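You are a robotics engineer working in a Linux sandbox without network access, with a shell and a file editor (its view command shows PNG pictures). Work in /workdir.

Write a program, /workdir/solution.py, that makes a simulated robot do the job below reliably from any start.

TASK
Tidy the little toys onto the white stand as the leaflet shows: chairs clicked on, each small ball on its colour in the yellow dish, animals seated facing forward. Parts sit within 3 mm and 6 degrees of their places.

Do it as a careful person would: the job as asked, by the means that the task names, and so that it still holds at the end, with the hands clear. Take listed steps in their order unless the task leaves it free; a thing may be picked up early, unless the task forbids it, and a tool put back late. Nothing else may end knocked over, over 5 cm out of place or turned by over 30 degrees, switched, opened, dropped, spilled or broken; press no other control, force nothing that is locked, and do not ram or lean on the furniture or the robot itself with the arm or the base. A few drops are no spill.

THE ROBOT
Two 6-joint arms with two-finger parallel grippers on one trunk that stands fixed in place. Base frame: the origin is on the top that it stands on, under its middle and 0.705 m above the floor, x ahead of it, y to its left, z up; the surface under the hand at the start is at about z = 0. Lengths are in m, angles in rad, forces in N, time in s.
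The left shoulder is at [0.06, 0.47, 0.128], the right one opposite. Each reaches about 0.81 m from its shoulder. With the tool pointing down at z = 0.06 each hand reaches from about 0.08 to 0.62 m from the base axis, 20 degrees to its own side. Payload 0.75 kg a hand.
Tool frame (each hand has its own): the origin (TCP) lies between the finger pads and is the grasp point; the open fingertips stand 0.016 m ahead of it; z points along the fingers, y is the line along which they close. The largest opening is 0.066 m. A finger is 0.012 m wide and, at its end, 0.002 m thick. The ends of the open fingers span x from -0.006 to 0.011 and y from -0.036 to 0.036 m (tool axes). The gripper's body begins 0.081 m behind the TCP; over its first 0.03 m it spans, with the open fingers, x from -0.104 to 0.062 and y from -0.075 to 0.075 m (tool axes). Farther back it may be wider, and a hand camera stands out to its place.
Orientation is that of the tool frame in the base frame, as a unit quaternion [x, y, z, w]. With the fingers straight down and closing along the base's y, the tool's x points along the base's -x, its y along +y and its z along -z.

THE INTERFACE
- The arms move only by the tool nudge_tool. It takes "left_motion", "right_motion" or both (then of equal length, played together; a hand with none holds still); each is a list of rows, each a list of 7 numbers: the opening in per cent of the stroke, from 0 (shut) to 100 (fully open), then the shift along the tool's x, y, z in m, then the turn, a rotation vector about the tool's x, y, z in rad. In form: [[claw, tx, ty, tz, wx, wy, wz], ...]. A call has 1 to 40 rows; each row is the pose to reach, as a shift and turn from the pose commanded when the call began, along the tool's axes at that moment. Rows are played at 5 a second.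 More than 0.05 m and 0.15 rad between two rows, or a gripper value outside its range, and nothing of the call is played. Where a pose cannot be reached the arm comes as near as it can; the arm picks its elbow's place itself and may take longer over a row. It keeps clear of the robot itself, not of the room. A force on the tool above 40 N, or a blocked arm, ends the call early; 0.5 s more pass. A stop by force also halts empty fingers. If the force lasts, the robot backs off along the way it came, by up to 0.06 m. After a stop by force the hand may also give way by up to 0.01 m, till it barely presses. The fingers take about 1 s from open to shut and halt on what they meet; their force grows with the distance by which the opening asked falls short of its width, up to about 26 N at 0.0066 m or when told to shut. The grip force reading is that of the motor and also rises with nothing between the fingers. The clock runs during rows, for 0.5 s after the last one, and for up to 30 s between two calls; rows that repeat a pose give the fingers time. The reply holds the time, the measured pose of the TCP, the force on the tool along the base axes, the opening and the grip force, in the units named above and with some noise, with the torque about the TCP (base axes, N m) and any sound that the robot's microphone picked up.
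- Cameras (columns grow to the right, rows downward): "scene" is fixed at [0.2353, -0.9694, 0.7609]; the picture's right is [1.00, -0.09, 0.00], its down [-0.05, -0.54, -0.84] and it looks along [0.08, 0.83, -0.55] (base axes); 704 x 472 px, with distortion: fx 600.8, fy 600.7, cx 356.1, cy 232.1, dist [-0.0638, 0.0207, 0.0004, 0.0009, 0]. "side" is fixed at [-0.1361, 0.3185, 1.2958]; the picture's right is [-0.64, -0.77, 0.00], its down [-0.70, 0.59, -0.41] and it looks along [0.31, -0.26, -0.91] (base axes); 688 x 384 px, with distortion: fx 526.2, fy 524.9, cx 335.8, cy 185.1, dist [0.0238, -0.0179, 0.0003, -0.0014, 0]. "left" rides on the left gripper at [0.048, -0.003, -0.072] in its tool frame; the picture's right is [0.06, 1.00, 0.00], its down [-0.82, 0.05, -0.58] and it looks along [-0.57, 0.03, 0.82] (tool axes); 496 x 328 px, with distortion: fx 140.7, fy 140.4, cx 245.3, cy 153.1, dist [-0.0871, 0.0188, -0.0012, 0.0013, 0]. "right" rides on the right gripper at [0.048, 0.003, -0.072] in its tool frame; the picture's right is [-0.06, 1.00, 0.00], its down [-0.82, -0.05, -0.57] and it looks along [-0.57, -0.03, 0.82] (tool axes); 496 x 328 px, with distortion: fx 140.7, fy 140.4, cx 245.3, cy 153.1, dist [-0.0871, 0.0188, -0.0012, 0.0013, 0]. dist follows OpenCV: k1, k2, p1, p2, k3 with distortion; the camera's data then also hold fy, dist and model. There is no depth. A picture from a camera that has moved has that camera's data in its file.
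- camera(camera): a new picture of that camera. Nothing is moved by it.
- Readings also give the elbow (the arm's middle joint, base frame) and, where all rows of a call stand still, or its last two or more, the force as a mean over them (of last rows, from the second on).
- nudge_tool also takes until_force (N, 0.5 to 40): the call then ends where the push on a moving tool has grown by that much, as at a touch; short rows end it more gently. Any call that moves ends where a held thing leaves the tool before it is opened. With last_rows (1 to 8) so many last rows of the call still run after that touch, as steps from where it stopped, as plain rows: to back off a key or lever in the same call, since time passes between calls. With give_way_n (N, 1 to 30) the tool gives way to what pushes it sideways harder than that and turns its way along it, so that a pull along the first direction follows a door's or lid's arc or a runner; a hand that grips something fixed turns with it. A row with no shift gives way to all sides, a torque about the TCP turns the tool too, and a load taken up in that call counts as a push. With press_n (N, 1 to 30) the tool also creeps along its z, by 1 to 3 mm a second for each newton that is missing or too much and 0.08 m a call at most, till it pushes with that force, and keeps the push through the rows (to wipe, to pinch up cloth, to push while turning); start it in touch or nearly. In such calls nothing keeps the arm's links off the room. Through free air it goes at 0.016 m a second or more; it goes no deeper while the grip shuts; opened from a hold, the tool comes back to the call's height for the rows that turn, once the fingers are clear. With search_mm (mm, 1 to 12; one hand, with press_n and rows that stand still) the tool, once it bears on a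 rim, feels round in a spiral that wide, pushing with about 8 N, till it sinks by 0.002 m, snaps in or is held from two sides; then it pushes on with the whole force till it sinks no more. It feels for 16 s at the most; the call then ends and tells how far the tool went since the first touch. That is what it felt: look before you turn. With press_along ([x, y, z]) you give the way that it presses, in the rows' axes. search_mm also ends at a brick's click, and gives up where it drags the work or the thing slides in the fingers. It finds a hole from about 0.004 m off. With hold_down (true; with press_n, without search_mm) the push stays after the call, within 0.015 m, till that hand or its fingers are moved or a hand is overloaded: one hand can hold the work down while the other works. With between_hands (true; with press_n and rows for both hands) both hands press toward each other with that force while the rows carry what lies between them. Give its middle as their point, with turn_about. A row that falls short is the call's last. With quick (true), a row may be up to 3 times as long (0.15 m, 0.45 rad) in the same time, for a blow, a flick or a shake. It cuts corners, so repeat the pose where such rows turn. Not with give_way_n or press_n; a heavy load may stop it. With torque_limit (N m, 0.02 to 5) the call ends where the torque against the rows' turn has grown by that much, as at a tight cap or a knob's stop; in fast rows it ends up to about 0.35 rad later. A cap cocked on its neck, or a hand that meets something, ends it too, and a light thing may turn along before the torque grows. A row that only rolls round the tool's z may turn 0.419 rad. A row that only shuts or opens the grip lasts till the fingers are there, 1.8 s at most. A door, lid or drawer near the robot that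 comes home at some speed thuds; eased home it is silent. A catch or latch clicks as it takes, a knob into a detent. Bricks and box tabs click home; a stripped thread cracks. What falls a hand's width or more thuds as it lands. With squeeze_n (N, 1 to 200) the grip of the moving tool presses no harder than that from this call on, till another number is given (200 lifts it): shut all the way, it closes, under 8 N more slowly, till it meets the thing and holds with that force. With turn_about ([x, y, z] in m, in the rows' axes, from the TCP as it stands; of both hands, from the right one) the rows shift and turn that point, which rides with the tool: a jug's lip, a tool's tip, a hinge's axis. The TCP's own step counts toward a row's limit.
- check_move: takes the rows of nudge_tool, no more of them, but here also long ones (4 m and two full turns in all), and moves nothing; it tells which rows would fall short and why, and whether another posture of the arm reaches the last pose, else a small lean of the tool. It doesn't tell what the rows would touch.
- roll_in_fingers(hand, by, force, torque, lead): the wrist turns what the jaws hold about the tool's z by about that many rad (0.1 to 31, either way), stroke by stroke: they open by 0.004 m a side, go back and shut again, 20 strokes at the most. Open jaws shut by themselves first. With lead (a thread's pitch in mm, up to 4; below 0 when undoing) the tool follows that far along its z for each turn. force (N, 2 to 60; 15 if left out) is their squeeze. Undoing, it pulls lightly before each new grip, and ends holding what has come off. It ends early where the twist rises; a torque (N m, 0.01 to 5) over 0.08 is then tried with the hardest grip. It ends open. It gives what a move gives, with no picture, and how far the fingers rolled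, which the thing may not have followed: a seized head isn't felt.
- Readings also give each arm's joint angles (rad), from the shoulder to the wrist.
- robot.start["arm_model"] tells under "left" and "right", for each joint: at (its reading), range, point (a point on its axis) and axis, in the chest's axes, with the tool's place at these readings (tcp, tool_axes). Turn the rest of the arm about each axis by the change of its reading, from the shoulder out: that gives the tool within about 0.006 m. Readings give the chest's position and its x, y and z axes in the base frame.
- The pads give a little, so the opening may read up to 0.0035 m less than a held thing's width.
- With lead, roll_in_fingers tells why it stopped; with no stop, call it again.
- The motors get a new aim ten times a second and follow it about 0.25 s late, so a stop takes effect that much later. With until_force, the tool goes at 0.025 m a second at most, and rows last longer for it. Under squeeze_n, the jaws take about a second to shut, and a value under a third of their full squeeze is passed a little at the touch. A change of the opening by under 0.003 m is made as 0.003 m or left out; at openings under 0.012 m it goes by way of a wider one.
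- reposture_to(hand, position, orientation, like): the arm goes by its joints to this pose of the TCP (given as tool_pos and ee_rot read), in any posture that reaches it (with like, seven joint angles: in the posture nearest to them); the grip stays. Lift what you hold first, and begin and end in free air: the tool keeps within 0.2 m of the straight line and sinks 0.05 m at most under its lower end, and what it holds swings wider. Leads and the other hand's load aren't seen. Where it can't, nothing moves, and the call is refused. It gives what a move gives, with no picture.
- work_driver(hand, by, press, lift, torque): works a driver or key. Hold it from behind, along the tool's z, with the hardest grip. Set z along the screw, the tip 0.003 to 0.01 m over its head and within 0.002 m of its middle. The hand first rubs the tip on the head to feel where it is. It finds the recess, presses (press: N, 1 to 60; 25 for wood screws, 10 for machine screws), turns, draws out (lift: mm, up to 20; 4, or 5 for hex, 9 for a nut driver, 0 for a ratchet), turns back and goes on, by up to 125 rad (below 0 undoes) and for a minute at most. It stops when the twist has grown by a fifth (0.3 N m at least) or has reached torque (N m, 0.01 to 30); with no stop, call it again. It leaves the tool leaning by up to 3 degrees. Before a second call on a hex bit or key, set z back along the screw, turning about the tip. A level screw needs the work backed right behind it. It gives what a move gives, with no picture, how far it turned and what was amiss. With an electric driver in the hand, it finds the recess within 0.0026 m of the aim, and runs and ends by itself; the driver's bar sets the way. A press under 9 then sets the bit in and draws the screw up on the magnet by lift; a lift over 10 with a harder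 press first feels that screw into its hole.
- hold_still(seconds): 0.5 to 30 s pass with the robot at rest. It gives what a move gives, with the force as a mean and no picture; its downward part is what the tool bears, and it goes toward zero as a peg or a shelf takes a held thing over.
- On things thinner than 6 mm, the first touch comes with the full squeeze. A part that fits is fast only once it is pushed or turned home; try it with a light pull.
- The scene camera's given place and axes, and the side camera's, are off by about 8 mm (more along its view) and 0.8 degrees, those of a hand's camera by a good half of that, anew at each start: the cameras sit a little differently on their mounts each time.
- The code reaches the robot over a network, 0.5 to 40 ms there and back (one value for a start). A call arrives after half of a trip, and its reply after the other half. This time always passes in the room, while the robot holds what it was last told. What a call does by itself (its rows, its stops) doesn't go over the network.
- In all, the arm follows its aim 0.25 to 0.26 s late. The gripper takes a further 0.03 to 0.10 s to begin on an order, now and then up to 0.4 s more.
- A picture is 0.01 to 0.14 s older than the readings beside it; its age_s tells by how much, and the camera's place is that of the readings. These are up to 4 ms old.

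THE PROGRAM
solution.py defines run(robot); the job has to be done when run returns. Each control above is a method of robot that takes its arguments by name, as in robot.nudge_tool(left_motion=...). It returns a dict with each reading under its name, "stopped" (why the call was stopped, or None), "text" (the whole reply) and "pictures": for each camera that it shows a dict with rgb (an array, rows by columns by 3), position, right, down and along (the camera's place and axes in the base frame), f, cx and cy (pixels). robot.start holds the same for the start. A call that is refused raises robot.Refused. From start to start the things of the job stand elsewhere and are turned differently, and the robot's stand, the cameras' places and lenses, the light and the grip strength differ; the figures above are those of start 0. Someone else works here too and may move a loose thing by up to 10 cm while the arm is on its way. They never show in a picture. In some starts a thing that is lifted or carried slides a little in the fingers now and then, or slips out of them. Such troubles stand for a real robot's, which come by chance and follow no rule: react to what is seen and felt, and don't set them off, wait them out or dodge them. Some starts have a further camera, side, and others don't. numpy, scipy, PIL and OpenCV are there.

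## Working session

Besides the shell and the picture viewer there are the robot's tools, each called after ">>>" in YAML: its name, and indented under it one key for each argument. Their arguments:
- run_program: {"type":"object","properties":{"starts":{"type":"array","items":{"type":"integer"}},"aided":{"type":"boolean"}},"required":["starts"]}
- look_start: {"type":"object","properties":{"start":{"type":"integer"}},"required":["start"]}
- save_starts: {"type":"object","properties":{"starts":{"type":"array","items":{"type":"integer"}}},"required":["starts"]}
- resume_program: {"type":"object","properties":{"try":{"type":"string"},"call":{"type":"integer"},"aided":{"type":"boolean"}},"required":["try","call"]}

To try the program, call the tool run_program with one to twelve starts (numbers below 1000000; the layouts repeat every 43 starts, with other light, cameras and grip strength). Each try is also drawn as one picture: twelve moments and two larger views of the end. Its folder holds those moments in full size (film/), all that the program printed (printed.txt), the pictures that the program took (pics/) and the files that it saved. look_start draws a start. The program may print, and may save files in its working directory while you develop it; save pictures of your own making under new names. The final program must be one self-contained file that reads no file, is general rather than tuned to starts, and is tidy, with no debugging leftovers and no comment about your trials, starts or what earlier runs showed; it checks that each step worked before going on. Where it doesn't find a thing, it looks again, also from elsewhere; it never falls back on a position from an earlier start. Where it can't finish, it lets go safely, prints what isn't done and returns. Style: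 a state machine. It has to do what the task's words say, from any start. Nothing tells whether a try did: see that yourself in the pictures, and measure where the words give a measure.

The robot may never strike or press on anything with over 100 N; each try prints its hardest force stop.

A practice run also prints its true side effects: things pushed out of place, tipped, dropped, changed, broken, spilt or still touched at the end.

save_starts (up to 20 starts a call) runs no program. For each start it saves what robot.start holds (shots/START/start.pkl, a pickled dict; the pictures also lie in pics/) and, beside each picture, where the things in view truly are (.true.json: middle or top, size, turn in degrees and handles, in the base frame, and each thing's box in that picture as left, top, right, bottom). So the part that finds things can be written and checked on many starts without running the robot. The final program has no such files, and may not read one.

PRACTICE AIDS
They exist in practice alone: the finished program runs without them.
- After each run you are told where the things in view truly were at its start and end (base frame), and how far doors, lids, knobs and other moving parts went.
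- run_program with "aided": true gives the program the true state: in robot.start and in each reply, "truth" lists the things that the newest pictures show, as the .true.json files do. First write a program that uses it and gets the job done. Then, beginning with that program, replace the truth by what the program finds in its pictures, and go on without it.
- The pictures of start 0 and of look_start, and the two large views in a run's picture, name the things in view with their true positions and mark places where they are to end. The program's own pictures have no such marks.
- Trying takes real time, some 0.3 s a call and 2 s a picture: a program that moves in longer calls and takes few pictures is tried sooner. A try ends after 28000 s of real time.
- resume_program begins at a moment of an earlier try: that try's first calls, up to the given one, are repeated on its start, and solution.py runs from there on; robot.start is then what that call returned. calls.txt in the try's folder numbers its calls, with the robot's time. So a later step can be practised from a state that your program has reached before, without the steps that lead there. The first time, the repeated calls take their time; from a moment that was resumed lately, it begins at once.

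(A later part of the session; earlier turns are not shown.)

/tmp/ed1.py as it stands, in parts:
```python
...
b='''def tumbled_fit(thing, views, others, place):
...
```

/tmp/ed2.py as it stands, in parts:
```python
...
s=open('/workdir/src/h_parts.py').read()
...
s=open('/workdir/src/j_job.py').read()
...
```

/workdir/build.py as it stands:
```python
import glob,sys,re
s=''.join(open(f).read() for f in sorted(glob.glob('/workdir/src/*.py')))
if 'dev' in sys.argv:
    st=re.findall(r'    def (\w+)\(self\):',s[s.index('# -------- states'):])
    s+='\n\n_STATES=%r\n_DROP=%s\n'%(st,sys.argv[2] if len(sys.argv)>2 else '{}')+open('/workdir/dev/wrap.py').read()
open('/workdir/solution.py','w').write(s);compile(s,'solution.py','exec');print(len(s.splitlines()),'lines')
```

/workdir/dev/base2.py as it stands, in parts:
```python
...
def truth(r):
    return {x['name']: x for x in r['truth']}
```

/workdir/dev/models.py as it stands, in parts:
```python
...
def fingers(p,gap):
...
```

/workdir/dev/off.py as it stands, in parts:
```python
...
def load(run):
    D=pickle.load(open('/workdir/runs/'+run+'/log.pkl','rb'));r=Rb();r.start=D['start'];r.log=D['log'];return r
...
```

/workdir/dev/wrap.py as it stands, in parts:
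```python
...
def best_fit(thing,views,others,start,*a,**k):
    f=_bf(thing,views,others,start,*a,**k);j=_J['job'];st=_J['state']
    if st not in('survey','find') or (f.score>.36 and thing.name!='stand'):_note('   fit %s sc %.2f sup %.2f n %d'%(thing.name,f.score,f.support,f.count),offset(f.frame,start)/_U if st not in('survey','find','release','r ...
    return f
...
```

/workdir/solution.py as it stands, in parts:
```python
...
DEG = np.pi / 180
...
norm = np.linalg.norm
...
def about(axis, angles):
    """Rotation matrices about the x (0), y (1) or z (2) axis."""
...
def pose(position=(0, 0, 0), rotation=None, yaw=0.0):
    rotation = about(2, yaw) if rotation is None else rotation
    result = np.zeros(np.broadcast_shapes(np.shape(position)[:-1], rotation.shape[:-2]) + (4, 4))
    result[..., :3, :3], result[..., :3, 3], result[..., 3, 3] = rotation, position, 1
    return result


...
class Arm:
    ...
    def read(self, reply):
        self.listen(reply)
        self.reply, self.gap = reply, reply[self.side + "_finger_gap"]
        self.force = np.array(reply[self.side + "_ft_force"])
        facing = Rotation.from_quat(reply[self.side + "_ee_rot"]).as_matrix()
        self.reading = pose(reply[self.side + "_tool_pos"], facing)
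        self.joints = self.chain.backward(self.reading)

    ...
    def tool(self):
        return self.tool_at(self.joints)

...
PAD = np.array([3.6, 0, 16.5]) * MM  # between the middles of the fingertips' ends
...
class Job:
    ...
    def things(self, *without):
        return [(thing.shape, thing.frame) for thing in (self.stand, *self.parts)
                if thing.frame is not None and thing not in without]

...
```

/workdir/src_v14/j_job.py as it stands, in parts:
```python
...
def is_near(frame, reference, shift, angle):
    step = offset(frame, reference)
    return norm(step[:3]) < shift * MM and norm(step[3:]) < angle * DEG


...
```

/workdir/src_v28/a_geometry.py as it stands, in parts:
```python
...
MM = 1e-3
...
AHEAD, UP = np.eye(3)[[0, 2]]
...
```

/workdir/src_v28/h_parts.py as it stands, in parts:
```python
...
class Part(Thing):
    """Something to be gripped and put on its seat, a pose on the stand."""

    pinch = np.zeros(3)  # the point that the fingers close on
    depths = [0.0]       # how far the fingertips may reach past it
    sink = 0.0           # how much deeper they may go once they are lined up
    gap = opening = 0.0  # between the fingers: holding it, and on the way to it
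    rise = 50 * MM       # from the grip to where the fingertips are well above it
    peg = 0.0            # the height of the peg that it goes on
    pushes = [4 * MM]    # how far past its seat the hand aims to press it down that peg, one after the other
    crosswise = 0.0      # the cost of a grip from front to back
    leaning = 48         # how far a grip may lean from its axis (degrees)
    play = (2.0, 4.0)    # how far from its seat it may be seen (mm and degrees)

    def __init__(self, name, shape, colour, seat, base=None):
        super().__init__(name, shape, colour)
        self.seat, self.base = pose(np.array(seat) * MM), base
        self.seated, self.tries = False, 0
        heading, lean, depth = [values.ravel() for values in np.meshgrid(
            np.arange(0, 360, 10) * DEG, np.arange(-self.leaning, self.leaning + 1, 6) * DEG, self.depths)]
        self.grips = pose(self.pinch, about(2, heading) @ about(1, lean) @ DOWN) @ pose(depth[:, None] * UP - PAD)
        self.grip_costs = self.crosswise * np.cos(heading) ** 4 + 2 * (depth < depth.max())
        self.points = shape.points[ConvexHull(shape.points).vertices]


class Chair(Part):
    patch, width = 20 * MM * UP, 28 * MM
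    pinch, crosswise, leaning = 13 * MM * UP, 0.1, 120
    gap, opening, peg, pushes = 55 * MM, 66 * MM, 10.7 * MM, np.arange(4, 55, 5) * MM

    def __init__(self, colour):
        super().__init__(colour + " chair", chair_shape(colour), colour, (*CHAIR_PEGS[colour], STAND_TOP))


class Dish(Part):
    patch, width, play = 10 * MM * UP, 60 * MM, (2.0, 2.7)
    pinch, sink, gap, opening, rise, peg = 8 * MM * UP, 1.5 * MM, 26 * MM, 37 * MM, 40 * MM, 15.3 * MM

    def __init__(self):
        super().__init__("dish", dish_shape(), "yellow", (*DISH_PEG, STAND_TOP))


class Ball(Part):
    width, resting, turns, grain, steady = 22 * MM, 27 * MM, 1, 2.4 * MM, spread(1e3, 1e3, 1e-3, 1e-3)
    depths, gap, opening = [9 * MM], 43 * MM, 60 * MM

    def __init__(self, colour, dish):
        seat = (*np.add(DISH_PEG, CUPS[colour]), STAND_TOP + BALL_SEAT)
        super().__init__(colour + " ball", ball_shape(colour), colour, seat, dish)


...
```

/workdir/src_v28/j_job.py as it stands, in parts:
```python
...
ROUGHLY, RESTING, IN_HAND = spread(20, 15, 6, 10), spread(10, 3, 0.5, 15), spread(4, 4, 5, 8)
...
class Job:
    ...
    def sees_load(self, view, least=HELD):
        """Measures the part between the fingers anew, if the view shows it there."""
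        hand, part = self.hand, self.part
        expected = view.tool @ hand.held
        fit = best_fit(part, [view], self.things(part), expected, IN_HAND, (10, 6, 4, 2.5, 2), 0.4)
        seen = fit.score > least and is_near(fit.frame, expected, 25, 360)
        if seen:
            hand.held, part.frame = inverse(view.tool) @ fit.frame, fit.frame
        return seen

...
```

```bash
cd /workdir && cat dev/replay.py; echo ------; cat dev/upto.py | head -40; echo -----; cat dev/cases.py | head -50
```

```text
"""Replays a try's log through its own program; saves the cases of all fits, and the settle traces."""
import sys,os,pickle,tempfile,numpy as np
run=sys.argv[1];d='/workdir/runs/'+run;D=pickle.load(open(d+'/log.pkl','rb'))
src=open(d+'/solution.py').read().replace("pickle.dump(dict(log=robot.log,start=robot.start),open('log.pkl','wb'))","pass").replace("x['yaw'],x['tilt'])","x.get('yaw'))")
os.chdir(tempfile.mkdtemp());G={'__name__':'x'};exec(compile(src,'s','exec'),G)
class End(BaseException):pass
class Mock:
    class Refused(Exception):pass
    start=D['start'];i=0
    def __getattr__(s,n):
        def f(**k):
            if s.i>=len(D['log']):raise End
            if D['log'][s.i][0]!=n:
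                if n=='reposture_to':raise s.Refused('x')
                print('diverged at',s.i);raise End
            s.i+=1;return D['log'][s.i-1][2]
        return f
M=Mock();C=[];S=[];J=G['_J']
vo=G['Hand'].view_of
def view_of(s,r):
    v=vo(s,r);v.call=M.i;v.gap=s.gap;v.truth=dict(J['job'].robot.truth);return v
G['Hand'].view_of=view_of
def names(j,others):return [([t.name for t in(j.stand,*j.parts) if t.shape is sh][0],fr) for sh,fr in others]
def vs(views):return [dict(call=v.call,side=v.hand.side,frame=v.frame,gap=v.gap,mount=v.hand.mount,tool=v.tool) for v in views]
bf=G['best_fit']
def best_fit(thing,views,others,start,prior,*a,**k):
    f=bf(thing,views,others,start,prior,*a,**k);j=J['job']
    if J['state'] not in('survey','find','find_stand') and thing.name!='stand':
        C.append(dict(run=run,state=J['state'],name=thing.name,views=vs(views),others=names(j,others),start=start,prior=[n for n in('RESTING','IN_HAND','SEATED') if G[n] is prior][0],frame=f.frame,score=f.score,support=f.support,stand=j.stand.frame,truth=views[-1].truth))
    return f
G['best_fit']=best_fit
ss=G['Job'].sees_stand
def sees(j,views):
    o=j.stand.frame;oth=names(j,j.things(j.stand));r=ss(j,views)
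    C.append(dict(run=run,state=J['state'],name='stand',views=vs(views),others=oth,start=o,frame=j.stand.frame,ok=r,truth=views[-1].truth));return r
G['Job'].sees_stand=sees
se=G['Arm'].settle;fo=G['Arm'].follow;cur=[]
def settle(s,t,*a):
    cur.append(dict(run=run,state=J['state'],name=J['job'].part.name,side=s.side,target=t,steps=[],call=M.i));r=se(s,t,*a);c=cur.pop();c['ok']=r;c['end']=G['offset'](t,s.tool);S.append(c);return r
def follow(s,path,*a):
    e=dict(joints=s.joints,goal=path[-1],bias=s.bias,n=len(path),miss=G['offset'](cur[-1]['target'],s.tool)) if cur else None
    r=fo(s,path,*a)
    if cur:cur[-1]['steps'].append(dict(e,got=s.joints,force=s.force))
    return r
G['Arm'].settle=settle;G['Arm'].follow=follow
try:G['run'](M)
except End:pass
pickle.dump(dict(cases=C,settles=S),open(d+'/cases.pkl','wb'));print(run,len(C),len(S),M.i,len(D['log']))
------
"""Replays a try up to a call; returns the program's globals and job."""
import sys,os,pickle,tempfile,numpy as np
class End(BaseException):pass
def upto(run,call):
    d='/workdir/runs/'+run;D=pickle.load(open(d+'/log.pkl','rb'))
    src=open(d+'/solution.py').read().replace("pickle.dump(dict(log=robot.log,start=robot.start),open('log.pkl','wb'))","pass")
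    os.chdir(tempfile.mkdtemp());G={'__name__':'x'};exec(compile(src,'s','exec'),G)
    class Mock:
        class Refused(Exception):pass
        start=D['start'];i=0
        def __getattr__(s,n):
            def f(**k):
                if s.i>=call:raise End
                if D['log'][s.i][0]!=n:
                    if n=='reposture_to':raise s.Refused('x')
                    print('diverged at',s.i);raise End
                s.i+=1;return D['log'][s.i-1][2]
            return f
    try:G['run'](Mock())
    except End:pass
    return G,G['_J']['job']
if __name__=='__main__':
    G,j=upto(sys.argv[1],int(sys.argv[2]))
    pickle.dump(dict(frames={t.name:t.frame for t in(j.stand,*j.parts)},grip=j.grip,ground=j.ground,smooth=j.smooth,tool=j.hand.tool,side=j.hand.side,part=j.part.name,stopover=j.stopover,held=j.hand.held,errors={h.side:(h.offsets,h.base,h.trim) for h in j.hands}),open('/tmp/state.pkl','wb'))
-----
import sys;sys.path.insert(0,'/workdir/dev')
from off import *
import glob,functools
TH={p.name:p for p in leaflet_parts()};TH['stand']=Stand()
@functools.lru_cache(2)
def log(run):return load(run).log
def cases(pat='0*'):return [c for f in sorted(glob.glob('/workdir/runs/%s/cases.pkl'%pat)) for c in pickle.load(open(f,'rb'))['cases']]
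def views(c):
    out=[]
    for d in c['views']:
        p=log(c['run'])[d['call']-1][2]['pictures'][d['side']];v=View(p);v.pic=p;v.frame=d['frame'];v.tool=d['tool'];v.riders.append((finger_shape(d['gap']),inverse(d['mount'])));out.append(v)
    return out
def others(c):return [(TH[n].shape,f) for n,f in c['others']]
def err(c,F):
    """position (mm, stand axes), yaw and tilt errors against the truth"""
    T=c['truth'];t=T.get(data.NAMES[c['name']])
    if t is None:return np.full(5,np.nan)
    tp=c['stand']@inverse(data.tpose(T['white toy stand']))@data.tpose(t)
    mid=TH[c['name']].shape.points;mid=(mid.min(0)+mid.max(0))/2*[0,0,1]
    if 'ball' in c['name']:return np.r_[(F-tp)[:3,3]/MM,0,0]
    return np.r_[(apply(F,mid)-apply(tp,mid))/MM,wrap(yaw_of(F)-yaw_of(tp))/DEG,tilt_of(F)/DEG-t['tilt']]
def tag(c):return '%s c%d %s %s'%(c['run'],c['views'][0]['call'],c['state'],c['name'])
def picture(c,F,size=260):
    v=views(c)[0];sh=TH[c['name']].shape;a=draw(v,[(sh,F)]+others(c),4)
    keep=v.pic;v.pic={'rgb':cls(v)[...,::-1]};b=draw(v,[(sh,F)]+others(c),4);v.pic=keep
    return [cv2.resize(x,(size,size),interpolation=cv2.INTER_AREA) for x in(a,b)]
```

```bash
cd /workdir && cat > dev/pivot.py <<'EOF'
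"""Replays tries; at each look at the load, also fits from starts pivoted between the fingers."""
import sys,os,pickle,tempfile,time,numpy as np
class End(BaseException):pass
def one(run):
    d='/workdir/runs/'+run;D=pickle.load(open(d+'/log.pkl','rb'))
    src=open(d+'/solution.py').read().replace("pickle.dump(dict(log=robot.log,start=robot.start),open('log.pkl','wb'))","pass")
    os.chdir(tempfile.mkdtemp());G={'__name__':'x'};exec(compile(src,'s','exec'),G)
    class Mock:
        class Refused(Exception):pass
        start=D['start'];i=0
        def __getattr__(s,n):
            def f(**k):
                if s.i>=len(D['log']):raise End
                if D['log'][s.i][0]!=n:
                    if n=='reposture_to':raise s.Refused('x')
                    print(run,'diverged at',s.i);raise End
                s.i+=1;return D['log'][s.i-1][2]
            return f
    M=Mock();R=[];sl=G['Job'].sees_load;pose,about,PAD,DEG=[G[k] for k in('pose','about','PAD','DEG')]
    def sees(j,view,*a):
        h,p=j.hand,j.part;t=j.robot.truth.get(G['_N'][p.name])
        if 'ball' not in p.name and t and not a:
            row=dict(run=run,call=M.i,state=G['_J']['state'],name=p.name,tilt=t['tilt'],fits={})
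            for ang in(0,-20,20,-40,40):
                st=view.tool@pose(PAD,about(1,ang*DEG))@pose(-PAD)@h.held;t0=time.process_time()
                f=G['_bf'](p,[view],j.things(p),st,G['IN_HAND'],(10,6,4,2.5,2),0.4)
                row['fits'][ang]=dict(score=f.score,count=f.count,tilt=G['tilt_of'](f.frame)/DEG,step=G['offset'](f.frame,view.tool@h.held)/G['_U'],cpu=time.process_time()-t0)
            R.append(row)
        return sl(j,view,*a)
    G['Job'].sees_load=sees
    try:G['run'](M)
    except End:pass
    except Exception as e:print(run,repr(e))
    pickle.dump(R,open(d+'/pivot.pkl','wb'));print(run,len(R),flush=True)
for run in sys.argv[1:]:one(run)
EOF
cat > dev/pivot2.py <<'EOF'
import sys,glob,pickle,numpy as np
R=[r for f in sorted(glob.glob('/workdir/runs/*/pivot.pkl')) for r in pickle.load(open(f,'rb'))]
m=lambda f:f['score']*f['count']**.4
print(len(R),'looks; cpu',np.mean([r['fits'][0]['cpu'] for r in R]))
for r in R:
    F=r['fits'];b=F[0];a=max(F,key=lambda k:m(F[k]))
    eb,ea=b['tilt']-r['tilt'],F[a]['tilt']-r['tilt']
    if abs(eb)>5 or (m(F[a])>1.04*m(b) and np.linalg.norm(F[a]['step'][3:]-b['step'][3:])>3):
        print(r['run'],r['call'],r['state'],r['name'],'true',r['tilt'],'| base sc %.2f tilt %.0f |'%(b['score'],b['tilt']),' '.join('%d: x%.2f t%.0f'%(k,m(f)/max(m(b),1e-6),f['tilt']) for k,f in F.items() if k))
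EOF
export OMP_NUM_THREADS=1 OPENBLAS_NUM_THREADS=1
(python dev/pivot.py 032_start1074 030_start1010 030_start1021 030_start1023 > /tmp/p1.txt 2>&1 &) ; timeout 560 python dev/pivot.py 033_start1074 030_start1024 030_start1031 030_start6; sleep 5; cat /tmp/p1.txt; python dev/pivot2.py
```

```text
Not in place: rabbit, bear
033_start1074 22
Not in place: dish, blue ball, pink ball, green ball, rabbit, bear
030_start1024 8
Not in place: dish, blue ball, pink ball, green ball, rabbit, bear
030_start1031 18
Not in place: dish, blue ball, pink ball, green ball, rabbit, bear
030_start6 8
032_start1074 AttributeError("'int' object has no attribute 'pop'")
032_start1074 29
Not in place: dish, blue ball, pink ball, green ball, rabbit, bear
030_start1010 7
Not in place: dish, blue ball, pink ball, green ball, rabbit, bear
030_start1021 7
Not in place: dish, blue ball, pink ball, green ball, rabbit, bear
030_start1023 12
111 looks; cpu 0.3365829612342335
030_start1031 72 engage blue chair true 17 | base sc 0.64 tilt 9 | -20: x1.81 t16 20: x1.01 t10 -40: x1.81 t17 40: x0.26 t50
030_start1031 75 carry blue chair true 22 | base sc 0.64 tilt 0 | -20: x1.83 t21 20: x0.98 t2 -40: x1.77 t22 40: x0.30 t43
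030_start1031 78 lower blue chair true 22 | base sc 0.63 tilt 1 | -20: x1.95 t21 20: x0.75 t10 -40: x1.96 t21 40: x0.38 t41
032_start1074 109 engage red chair true 18 | base sc 0.53 tilt 2 | -20: x2.29 t17 20: x1.29 t5 -40: x2.30 t17 40: x0.33 t46
032_start1074 112 carry red chair true 19 | base sc 0.52 tilt 1 | -20: x2.31 t17 20: x1.30 t5 -40: x2.33 t18 40: x0.35 t45
032_start1074 114 lower red chair true 19 | base sc 0.53 tilt 1 | -20: x2.25 t17 20: x1.24 t5 -40: x2.26 t18 40: x0.39 t45
032_start1074 119 lower red chair true 20 | base sc 0.60 tilt 2 | -20: x1.92 t19 20: x1.06 t5 -40: x1.92 t19 40: x0.33 t42
032_start1074 125 press red chair true 22 | base sc 0.57 tilt 1 | -20: x2.05 t21 20: x1.14 t5 -40: x2.07 t22 40: x0.34 t45
032_start1074 127 carry red chair true 22 | base sc 0.58 tilt 2 | -20: x2.02 t22 20: x1.05 t6 -40: x2.05 t23 40: x0.31 t46
032_start1074 129 lower red chair true 24 | base sc 0.62 tilt 1 | -20: x1.96 t22 20: x0.99 t3 -40: x1.94 t23 40: x0.38 t45
032_start1074 135 lower red chair true 24 | base sc 0.60 tilt 0 | -20: x1.92 t23 20: x1.07 t4 -40: x1.94 t24 40: x0.33 t44
032_start1074 142 press red chair true 21 | base sc 0.63 tilt 2 | -20: x1.86 t20 20: x1.03 t4 -40: x1.87 t20 40: x0.30 t45
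032_start1074 144 carry red chair true 21 | base sc 0.62 tilt 1 | -20: x1.92 t20 20: x1.03 t5 -40: x1.93 t20 40: x0.34 t46
032_start1074 146 lower red chair true 22 | base sc 0.62 tilt 1 | -20: x1.94 t21 20: x1.09 t3 -40: x1.96 t21 40: x0.34 t45
032_start1074 151 lower red chair true 22 | base sc 0.62 tilt 1 | -20: x1.98 t21 20: x1.05 t3 -40: x1.99 t21 40: x0.31 t45
032_start1074 156 press red chair true 20 | base sc 0.60 tilt 0 | -20: x1.97 t18 20: x1.07 t4 -40: x1.96 t19 40: x0.31 t44
032_start1074 158 carry red chair true 20 | base sc 0.58 tilt 0 | -20: x2.09 t19 20: x1.13 t3 -40: x2.09 t19 40: x0.29 t43
032_start1074 160 lower red chair true 20 | base sc 0.55 tilt 1 | -20: x2.09 t19 20: x0.95 t8 -40: x2.10 t19 40: x0.39 t43
```

```bash
cd /workdir && export OMP_NUM_THREADS=1 OPENBLAS_NUM_THREADS=1
(python dev/pivot.py 026_start46 026_start50 026_start52 026_start55 026_start58 026_start60 025_start0 025_start13 025_start3 025_start35 > /tmp/p1.txt 2>&1 &) ; python dev/pivot.py 026_start63 026_start65 026_start66 026_start69 026_start73 026_start80 025_start38 025_start41 025_start42 025_start5 025_start9 > /tmp/p2.txt 2>&1; while pgrep -f dev/pivot.py >/dev/null; do sleep 3; done; grep -hv "place" /tmp/p1.txt /tmp/p2.txt | tr '\n' ';'; python dev/pivot2.py | grep -v "^032_\|^030_start1031"
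```

```text
Still running in the background as job /tmp/bash_jobs.1000/5dbdf6d5902c (pid 12962).
```

```bash
cd /workdir; cat /tmp/bash_jobs.1000/5dbdf6d5902c/rc 2>/dev/null; pgrep -af "dev/pivot.py" | cut -c1-120; grep -hv "place" /tmp/p1.txt /tmp/p2.txt | tr '\n' ';'; echo; python dev/pivot2.py | grep -v "^032_\|^030_start1031"
```

```text
026_start46 20;026_start50 20;026_start52 30;026_start55 24;026_start58 17;026_start60 18;025_start0 26;025_start13 26;026_start63 22;026_start65 20;026_start66 21;026_start69 24;026_start73 21;026_start80 21;025_start38 24;025_start41 24;
469 looks; cpu 0.39327139568656405
```

```bash
cd /workdir && pkill -f dev/pivot.py; python - <<'EOF'
import re,glob,numpy as np
V=lambda s:np.array(s.split(),float)
D=[];B=[];RV=[]
for f in sorted(glob.glob('runs/02[3-6]_*/notes.txt')+glob.glob('runs/033_*/notes.txt')):
    t=open(f).read()
    for blk in re.split(r'\n(?=[A-Z])',t):
        m=re.findall(r'fit (dish|\w+ ball) sc (\S+) .*EST \[([^\]]*)\] TRUE \[([^\]]*)\](?: yaw (\S+))?',blk)
        if blk.startswith('RELEASE') and m:
            n,sc,e,tr,y=m[-1];e=V(e);tr=V(tr)
            if np.linalg.norm(tr)<6:(D if n=='dish' else B).append((f.split('/')[1],np.linalg.norm(e[:3]),np.linalg.norm(e[3:]),e[5],float(y or 0),np.linalg.norm(tr)))
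        if blk.startswith('REVIEW'):
            RV+=[np.linalg.norm(V(x[2])[:3]) for x in m]
print(len(D),'dish angle',np.sort([d[2] for d in D]).round(1))
print('dish shift',np.sort([d[1] for d in D]).round(1)[-10:])
print([(d[0],round(d[3],1),d[4]) for d in D if d[2]>1.3])
print(len(B),'ball',np.sort([d[1] for d in B]).round(1)[-15:],'true',np.sort([d[5] for d in B]).round(1)[-15:])
print('review',np.sort(RV).round(1)[-15:])
EOF
```

```text
47 dish angle [0.2 0.2 0.2 0.2 0.3 0.3 0.3 0.3 0.3 0.3 0.3 0.3 0.4 0.4 0.4 0.4 0.4 0.4
 0.4 0.5 0.5 0.5 0.5 0.5 0.5 0.5 0.5 0.5 0.6 0.6 0.6 0.6 0.6 0.6 0.6 0.6
 0.7 0.7 0.8 0.8 0.9 0.9 1.  1.  2.1 2.3 3.3]
dish shift [0.8 0.8 0.8 0.8 0.8 0.9 0.9 1.  1.1 1.4]
[('023_start20', np.float64(2.1), 2.0), ('024_start35', np.float64(-2.3), -3.0), ('033_start1074', np.float64(3.3), 3.0)]
138 ball [1.2 1.2 1.3 1.3 1.3 1.3 1.3 1.4 1.4 1.4 1.5 1.5 1.6 2.1 2.4] true [1.3 1.3 1.4 1.4 1.4 1.4 1.4 1.4 1.5 1.5 1.6 1.6 1.7 2.1 2.5]
review [1.2 1.2 1.3 1.3 1.3 1.3 1.3 1.4 1.5 1.6 1.6 1.6 1.7 1.8 2.1]
```

```bash
cd /workdir && python - <<'EOF'
import sys;sys.path.insert(0,'dev')
from sub import sub
import inspect;print(inspect.getsource(sub))
EOF
python - <<'EOF'
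def rep(p,a,b):
    s=open(p).read();assert s.count(a)==1,(p,a,s.count(a));open(p,'w').write(s.replace(a,b))
P='/workdir/src/h_parts.py';J='/workdir/src/j_job.py'
rep(P,"60 * MM, (2.0, 2.7)","60 * MM, (2.0, 1.6)")
rep(P,"    depths, gap, opening = [9 * MM], 43 * MM, 60 * MM\n","    depths, gap, opening, play = [9 * MM], 43 * MM, 60 * MM, (2.9, 4.0)\n")
rep(P,"    play = (2.0, 4.0)    #","    pivots = [0.0]       # turns between the fingers from which it is looked for there\n    play = (2.0, 4.0)    #")
rep(P,"    pinch, crosswise, leaning = 13 * MM * UP, 0.1, 120\n","    pinch, crosswise, leaning, pivots = 13 * MM * UP, 0.1, 120, np.array([0, -20, 20]) * DEG\n")
rep(J,"""        expected = view.tool @ hand.held
        fit = best_fit(part, [view], self.things(part), expected, IN_HAND, (10, 6, 4, 2.5, 2), 0.4)
        seen = fit.score > least and is_near(fit.frame, expected, 25, 360)
""","""        starts = view.tool @ pose(PAD, about(1, part.pivots)) @ pose(-PAD) @ hand.held
        fits = [best_fit(part, [view], self.things(part), start, IN_HAND, (10, 6, 4, 2.5, 2), 0.4) for start in starts]
        fit = max(fits, key=lambda fit: fit.merit * (1.3 if fit is fits[0] else 1))
        seen = fit.score > least and is_near(fit.frame, starts[0], 25, 360)
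""")
EOF
diff -r src src_v28; awk 'length>120' src/*.py | head; python build.py dev "{'jam':1}"
```

```text
def sub(f,a,b):
    f='/workdir/'+f if '/' in f else '/workdir/src/'+f
    s=open(f).read();assert s.count(a)==1,(f,a,s.count(a));open(f,'w').write(s.replace(a,b))

diff -r src/h_parts.py src_v28/h_parts.py
46d45
<     pivots = [0.0]       # turns between the fingers from which it is looked for there
62c61
<     pinch, crosswise, leaning, pivots = 13 * MM * UP, 0.1, 120, np.array([0, -20, 20]) * DEG
---
>     pinch, crosswise, leaning = 13 * MM * UP, 0.1, 120
70c69
<     patch, width, play = 10 * MM * UP, 60 * MM, (2.0, 1.6)
---
>     patch, width, play = 10 * MM * UP, 60 * MM, (2.0, 2.7)
79c78
<     depths, gap, opening, play = [9 * MM], 43 * MM, 60 * MM, (2.9, 4.0)
---
>     depths, gap, opening = [9 * MM], 43 * MM, 60 * MM
diff -r src/j_job.py src_v28/j_job.py
154,157c154,156
<         starts = view.tool @ pose(PAD, about(1, part.pivots)) @ pose(-PAD) @ hand.held
<         fits = [best_fit(part, [view], self.things(part), start, IN_HAND, (10, 6, 4, 2.5, 2), 0.4) for start in starts]
<         fit = max(fits, key=lambda fit: fit.merit * (1.3 if fit is fits[0] else 1))
<         seen = fit.score > least and is_near(fit.frame, starts[0], 25, 360)
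---
>         expected = view.tool @ hand.held
>         fit = best_fit(part, [view], self.things(part), expected, IN_HAND, (10, 6, 4, 2.5, 2), 0.4)
>         seen = fit.score > least and is_near(fit.frame, expected, 25, 360)
1858 lines
```

>>> run_program:
  starts: [1074,1031,1117,1024]
  aided: true

```text
start 1074: the program ran to its end; ended at 353 s after 143 calls; force stops 0; side effects: none; picture: runs/034_start1074/film.png
truly, at the start (base frame, m): white toy stand middle [0.374, 0.057, 0.022], turned -115.0 degrees; little yellow dish middle [0.28, 0.375, 0.017], turned -65.0 degrees; small pink spiky ball middle [0.284, -0.126, 0.029], turned -31.0 degrees; small blue spiky ball middle [0.198, 0.075, 0.024], turned 3.0 degrees; small green spiky ball middle [0.352, -0.205, 0.029], turned 132.0 degrees; little brown bear middle [0.405, -0.203, 0.042], turned -75.0 degrees; little white rabbit middle [0.245, -0.21, 0.052], turned 150.0 degrees; little red chair middle [0.324, 0.245, 0.028], turned -78.0 degrees; little blue chair middle [0.159, 0.23, 0.023], turned -47.0 degrees; tray of little toys middle [0.35, -0.172, 0.007], turned -90.0 degrees; green stacking ring middle [0.365, -0.315, 0.009], turned -90.0 degrees; yellow stacking ring middle [0.5, -0.325, 0.061], turned -90.0 degrees; orange stacking ring middle [0.5, -0.325, 0.043], turned -90.0 degrees; blue stacking ring middle [0.285, -0.37, 0.009], turned -90.0 degrees; red stacking ring middle [0.5, -0.325, 0.025], turned -90.0 degrees; ring stacker middle [0.5, -0.325, 0.072], turned -90.0 degrees
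truly, at the end (base frame, m): white toy stand middle [0.376, 0.056, 0.022], turned -115.0 degrees; little yellow dish middle [0.28, 0.375, 0.017], turned -65.0 degrees; small pink spiky ball middle [0.284, -0.126, 0.029], turned -31.0 degrees; small blue spiky ball middle [0.198, 0.075, 0.024], turned 3.0 degrees; small green spiky ball middle [0.352, -0.205, 0.029], turned 132.0 degrees; little brown bear middle [0.405, -0.203, 0.042], turned -75.0 degrees; little white rabbit middle [0.245, -0.21, 0.052], turned 150.0 degrees; little red chair middle [0.453, 0.067, 0.05], turned -115.0 degrees; little blue chair middle [0.418, -0.01, 0.05], turned -115.0 degrees; blue stacking ring middle [0.285, -0.37, 0.009], turned -90.0 degrees; red cube block middle [0.33, -0.44, 0.016], turned -90.0 degrees; blue cylinder block middle [0.308, -0.493, 0.019], turned -73.0 degrees; tray of little chairs middle [0.28, 0.325, 0.007], turned -90.0 degrees; green stacking ring middle [0.365, -0.315, 0.009], turned -90.0 degrees; yellow triangle block middle [0.335, -0.543, 0.019], turned -56.0 degrees; shape sorter lid middle [0.463, -0.515, 0.089], turned to -0.0 degrees (shut 0.0, open 115.0)
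truly, parts that move: shape sorter lid turns from 0 (shut) to 115 (open) degrees: -0 at the start, -0 to -0 on the way, -0 at the end; left birch drawer slides from 0 (shut) to 304 (open) mm: 0 at the start, 0 to 0 on the way, 0 at the end; top grey drawer slides from 0 (shut) to 296 (open) mm: 0 at the start, 0 to 0 on the way, 0 at the end
Not in place: dish, blue ball, pink ball, green ball, rabbit, bear

start 1031: the program ran to its end; ended at 315 s after 119 calls; force stops 0; side effects: none; picture: runs/034_start1031/film.png
truly, at the start (base frame, m): white toy stand middle [0.374, 0.057, 0.022], turned -115.0 degrees; little yellow dish middle [0.28, 0.375, 0.017], turned -65.0 degrees; small pink spiky ball middle [0.284, -0.126, 0.029], turned -31.0 degrees; small blue spiky ball middle [0.198, 0.075, 0.024], turned 3.0 degrees; small green spiky ball middle [0.352, -0.205, 0.029], turned 132.0 degrees; little brown bear middle [0.405, -0.203, 0.042], turned -75.0 degrees; little white rabbit middle [0.245, -0.21, 0.052], turned 150.0 degrees; little red chair middle [0.324, 0.245, 0.028], turned -78.0 degrees; little blue chair middle [0.159, 0.23, 0.023], turned -47.0 degrees; tray of little toys middle [0.35, -0.172, 0.007], turned -90.0 degrees; green stacking ring middle [0.365, -0.315, 0.009], turned -90.0 degrees; yellow stacking ring middle [0.5, -0.325, 0.061], turned -90.0 degrees; orange stacking ring middle [0.5, -0.325, 0.043], turned -90.0 degrees; blue stacking ring middle [0.285, -0.37, 0.009], turned -90.0 degrees; red stacking ring middle [0.5, -0.325, 0.025], turned -90.0 degrees; ring stacker middle [0.5, -0.325, 0.072], turned -90.0 degrees
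truly, at the end (base frame, m): white toy stand middle [0.374, 0.058, 0.022], turned -114.0 degrees; little yellow dish middle [0.28, 0.375, 0.017], turned -65.0 degrees; small pink spiky ball middle [0.284, -0.126, 0.029], turned -31.0 degrees; small blue spiky ball middle [0.198, 0.075, 0.024], turned 3.0 degrees; small green spiky ball middle [0.352, -0.205, 0.029], turned 132.0 degrees; little brown bear middle [0.405, -0.203, 0.042], turned -75.0 degrees; little white rabbit middle [0.245, -0.21, 0.052], turned 150.0 degrees; little red chair middle [0.451, 0.069, 0.05], turned -114.0 degrees; little blue chair middle [0.417, -0.007, 0.05], turned -115.0 degrees; blue stacking ring middle [0.285, -0.37, 0.009], turned -90.0 degrees; red cube block middle [0.33, -0.44, 0.016], turned -90.0 degrees; blue cylinder block middle [0.308, -0.493, 0.019], turned -73.0 degrees; tray of little chairs middle [0.28, 0.325, 0.007], turned -90.0 degrees; green stacking ring middle [0.365, -0.315, 0.009], turned -90.0 degrees; yellow triangle block middle [0.335, -0.543, 0.019], turned -56.0 degrees; shape sorter lid middle [0.463, -0.515, 0.089], turned to -0.0 degrees (shut 0.0, open 115.0)
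truly, parts that move: shape sorter lid turns from 0 (shut) to 115 (open) degrees: -0 at the start, -0 to -0 on the way, -0 at the end; left birch drawer slides from 0 (shut) to 304 (open) mm: 0 at the start, 0 to 0 on the way, 0 at the end; top grey drawer slides from 0 (shut) to 296 (open) mm: 0 at the start, 0 to 0 on the way, 0 at the end
Not in place: dish, blue ball, pink ball, green ball, rabbit, bear

start 1117: the program ran to its end; ended at 308 s after 114 calls; force stops 0; side effects: none; picture: runs/034_start1117/film.png
truly, at the start (base frame, m): white toy stand middle [0.374, 0.057, 0.022], turned -115.0 degrees; little yellow dish middle [0.28, 0.375, 0.017], turned -65.0 degrees; small pink spiky ball middle [0.284, -0.126, 0.029], turned -31.0 degrees; small blue spiky ball middle [0.198, 0.075, 0.024], turned 3.0 degrees; small green spiky ball middle [0.352, -0.205, 0.029], turned 132.0 degrees; little brown bear middle [0.405, -0.203, 0.042], turned -75.0 degrees; little white rabbit middle [0.245, -0.21, 0.052], turned 150.0 degrees; little red chair middle [0.324, 0.245, 0.028], turned -78.0 degrees; little blue chair middle [0.159, 0.23, 0.023], turned -47.0 degrees; tray of little toys middle [0.35, -0.172, 0.007], turned -90.0 degrees; green stacking ring middle [0.365, -0.315, 0.009], turned -90.0 degrees; yellow stacking ring middle [0.5, -0.325, 0.061], turned -90.0 degrees; orange stacking ring middle [0.5, -0.325, 0.043], turned -90.0 degrees; red stacking ring middle [0.5, -0.325, 0.025], turned -90.0 degrees; blue stacking ring middle [0.285, -0.37, 0.009], turned -90.0 degrees; ring stacker middle [0.5, -0.325, 0.072], turned -90.0 degrees
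truly, at the end (base frame, m): white toy stand middle [0.374, 0.057, 0.022], turned -114.0 degrees; little yellow dish middle [0.28, 0.375, 0.017], turned -65.0 degrees; small pink spiky ball middle [0.284, -0.126, 0.029], turned -31.0 degrees; small blue spiky ball middle [0.198, 0.075, 0.024], turned 3.0 degrees; small green spiky ball middle [0.352, -0.205, 0.029], turned 132.0 degrees; little brown bear middle [0.405, -0.203, 0.042], turned -75.0 degrees; little white rabbit middle [0.245, -0.21, 0.052], turned 150.0 degrees; little red chair middle [0.452, 0.068, 0.05], turned -114.0 degrees; little blue chair middle [0.417, -0.009, 0.05], turned -115.0 degrees; blue stacking ring middle [0.285, -0.37, 0.009], turned -90.0 degrees; red cube block middle [0.33, -0.44, 0.016], turned -90.0 degrees; blue cylinder block middle [0.308, -0.493, 0.019], turned -73.0 degrees; tray of little chairs middle [0.28, 0.325, 0.007], turned -90.0 degrees; green stacking ring middle [0.365, -0.315, 0.009], turned -90.0 degrees; yellow triangle block middle [0.335, -0.543, 0.019], turned -56.0 degrees; shape sorter lid middle [0.463, -0.515, 0.089], turned to -0.0 degrees (shut 0.0, open 115.0)
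truly, parts that move: shape sorter lid turns from 0 (shut) to 115 (open) degrees: -0 at the start, -0 to -0 on the way, -0 at the end; left birch drawer slides from 0 (shut) to 304 (open) mm: 0 at the start, 0 to 0 on the way, 0 at the end; top grey drawer slides from 0 (shut) to 296 (open) mm: 0 at the start, 0 to 0 on the way, 0 at the end
Not in place: dish, blue ball, pink ball, green ball, rabbit, bear

start 1024: the program ran to its end; ended at 273 s after 102 calls; force stops 0; side effects: none; picture: runs/034_start1024/film.png
truly, at the start (base frame, m): white toy stand middle [0.291, 0.074, 0.022], turned -82.0 degrees; little yellow dish middle [0.278, 0.371, 0.017], turned -65.0 degrees; small pink spiky ball middle [0.215, -0.192, 0.029], turned 60.0 degrees; small blue spiky ball middle [0.429, -0.168, 0.029], turned -65.0 degrees; small green spiky ball middle [0.35, -0.142, 0.03], turned -90.0 degrees; little brown bear middle [0.475, -0.003, 0.037], turned -1.0 degrees; little white rabbit middle [0.424, -0.218, 0.052], turned 66.0 degrees; little red chair middle [0.323, 0.222, 0.028], turned 140.0 degrees; little blue chair middle [0.234, 0.241, 0.028], turned -110.0 degrees; tray of little toys middle [0.35, -0.172, 0.007], turned -90.0 degrees; green stacking ring middle [0.365, -0.315, 0.009], turned -90.0 degrees; tray of little chairs middle [0.278, 0.321, 0.007], turned -90.0 degrees; blue stacking ring middle [0.285, -0.37, 0.009], turned -90.0 degrees; yellow stacking ring middle [0.5, -0.325, 0.061], turned -90.0 degrees; orange stacking ring middle [0.5, -0.325, 0.043], turned -90.0 degrees; red stacking ring middle [0.5, -0.325, 0.025], turned -90.0 degrees
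truly, at the end (base frame, m): white toy stand middle [0.29, 0.075, 0.022], turned -82.0 degrees; little yellow dish middle [0.278, 0.371, 0.017], turned -65.0 degrees; small pink spiky ball middle [0.215, -0.192, 0.029], turned 60.0 degrees; small blue spiky ball middle [0.429, -0.168, 0.029], turned -65.0 degrees; small green spiky ball middle [0.35, -0.142, 0.03], turned -90.0 degrees; little brown bear middle [0.475, -0.003, 0.037], turned -1.0 degrees; little white rabbit middle [0.424, -0.218, 0.052], turned 66.0 degrees; little red chair middle [0.349, 0.126, 0.05], turned -82.0 degrees; little blue chair middle [0.361, 0.043, 0.05], turned -82.0 degrees; blue stacking ring middle [0.285, -0.37, 0.009], turned -90.0 degrees; red cube block middle [0.33, -0.44, 0.016], turned -90.0 degrees; tray of little chairs middle [0.278, 0.321, 0.007], turned -90.0 degrees; blue cylinder block middle [0.308, -0.493, 0.019], turned -73.0 degrees; green stacking ring middle [0.365, -0.315, 0.009], turned -90.0 degrees; shape sorter lid middle [0.463, -0.515, 0.089], turned to -0.0 degrees (shut 0.0, open 115.0); green hexagon block middle [0.308, -0.599, 0.019], turned -39.0 degrees
truly, parts that move: shape sorter lid turns from 0 (shut) to 115 (open) degrees: -0 at the start, -0 to -0 on the way, -0 at the end; left birch drawer slides from 0 (shut) to 304 (open) mm: 0 at the start, 0 to 0 on the way, 0 at the end; top grey drawer slides from 0 (shut) to 296 (open) mm: 0 at the start, 0 to 0 on the way, 0 at the end
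Not in place: dish, blue ball, pink ball, green ball, rabbit, bear
```

```bash
cd /workdir && for d in runs/034_*; do echo "== $d"; grep -E "EVENTS|HEARD snap" $d/notes.txt | cut -c1-110; grep -E "EST.*tilt ([5-9]|[1-9][0-9])$" $d/notes.txt | sed 's/.*EST/EST/' | head -6; done; python build.py && cp -r src src_v29 && cp solution.py solution_v29.py && python -m pyflakes solution.py 2>/dev/null; grep -nE "truth|open\(|pickle|start [0-9]|trial" solution.py
```

```text
== runs/034_start1024
   call 70 HEARD snap STOPPED None
   call 96 HEARD snap STOPPED stopped in row 2 (left hand): it sank and bears again, or is held from two sides
EVENTS ['feel:red chair']
== runs/034_start1031
   call 76 HEARD snap STOPPED None
   call 113 HEARD snap STOPPED stopped in row 2 (left hand): it sank and bears again, or is held from two side
EVENTS ['feel:blue chair', 'feel:red chair']
== runs/034_start1074
   call 82 HEARD snap STOPPED stopped in row 2 (left hand): it sank and bears again, or is held from two sides
   call 137 HEARD snap STOPPED None
EVENTS ['feel:blue chair', 'feel:red chair', 'retry:red chair', 'feel:red chair']
== runs/034_start1117
   call 72 HEARD snap STOPPED stopped in row 2 (left hand): it sank and bears again, or is held from two sides
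   call 107 HEARD snap STOPPED stopped in row 2 (left hand): it sank and bears again, or is held from two side
EVENTS ['feel:blue chair', 'feel:red chair']
1733 lines
```

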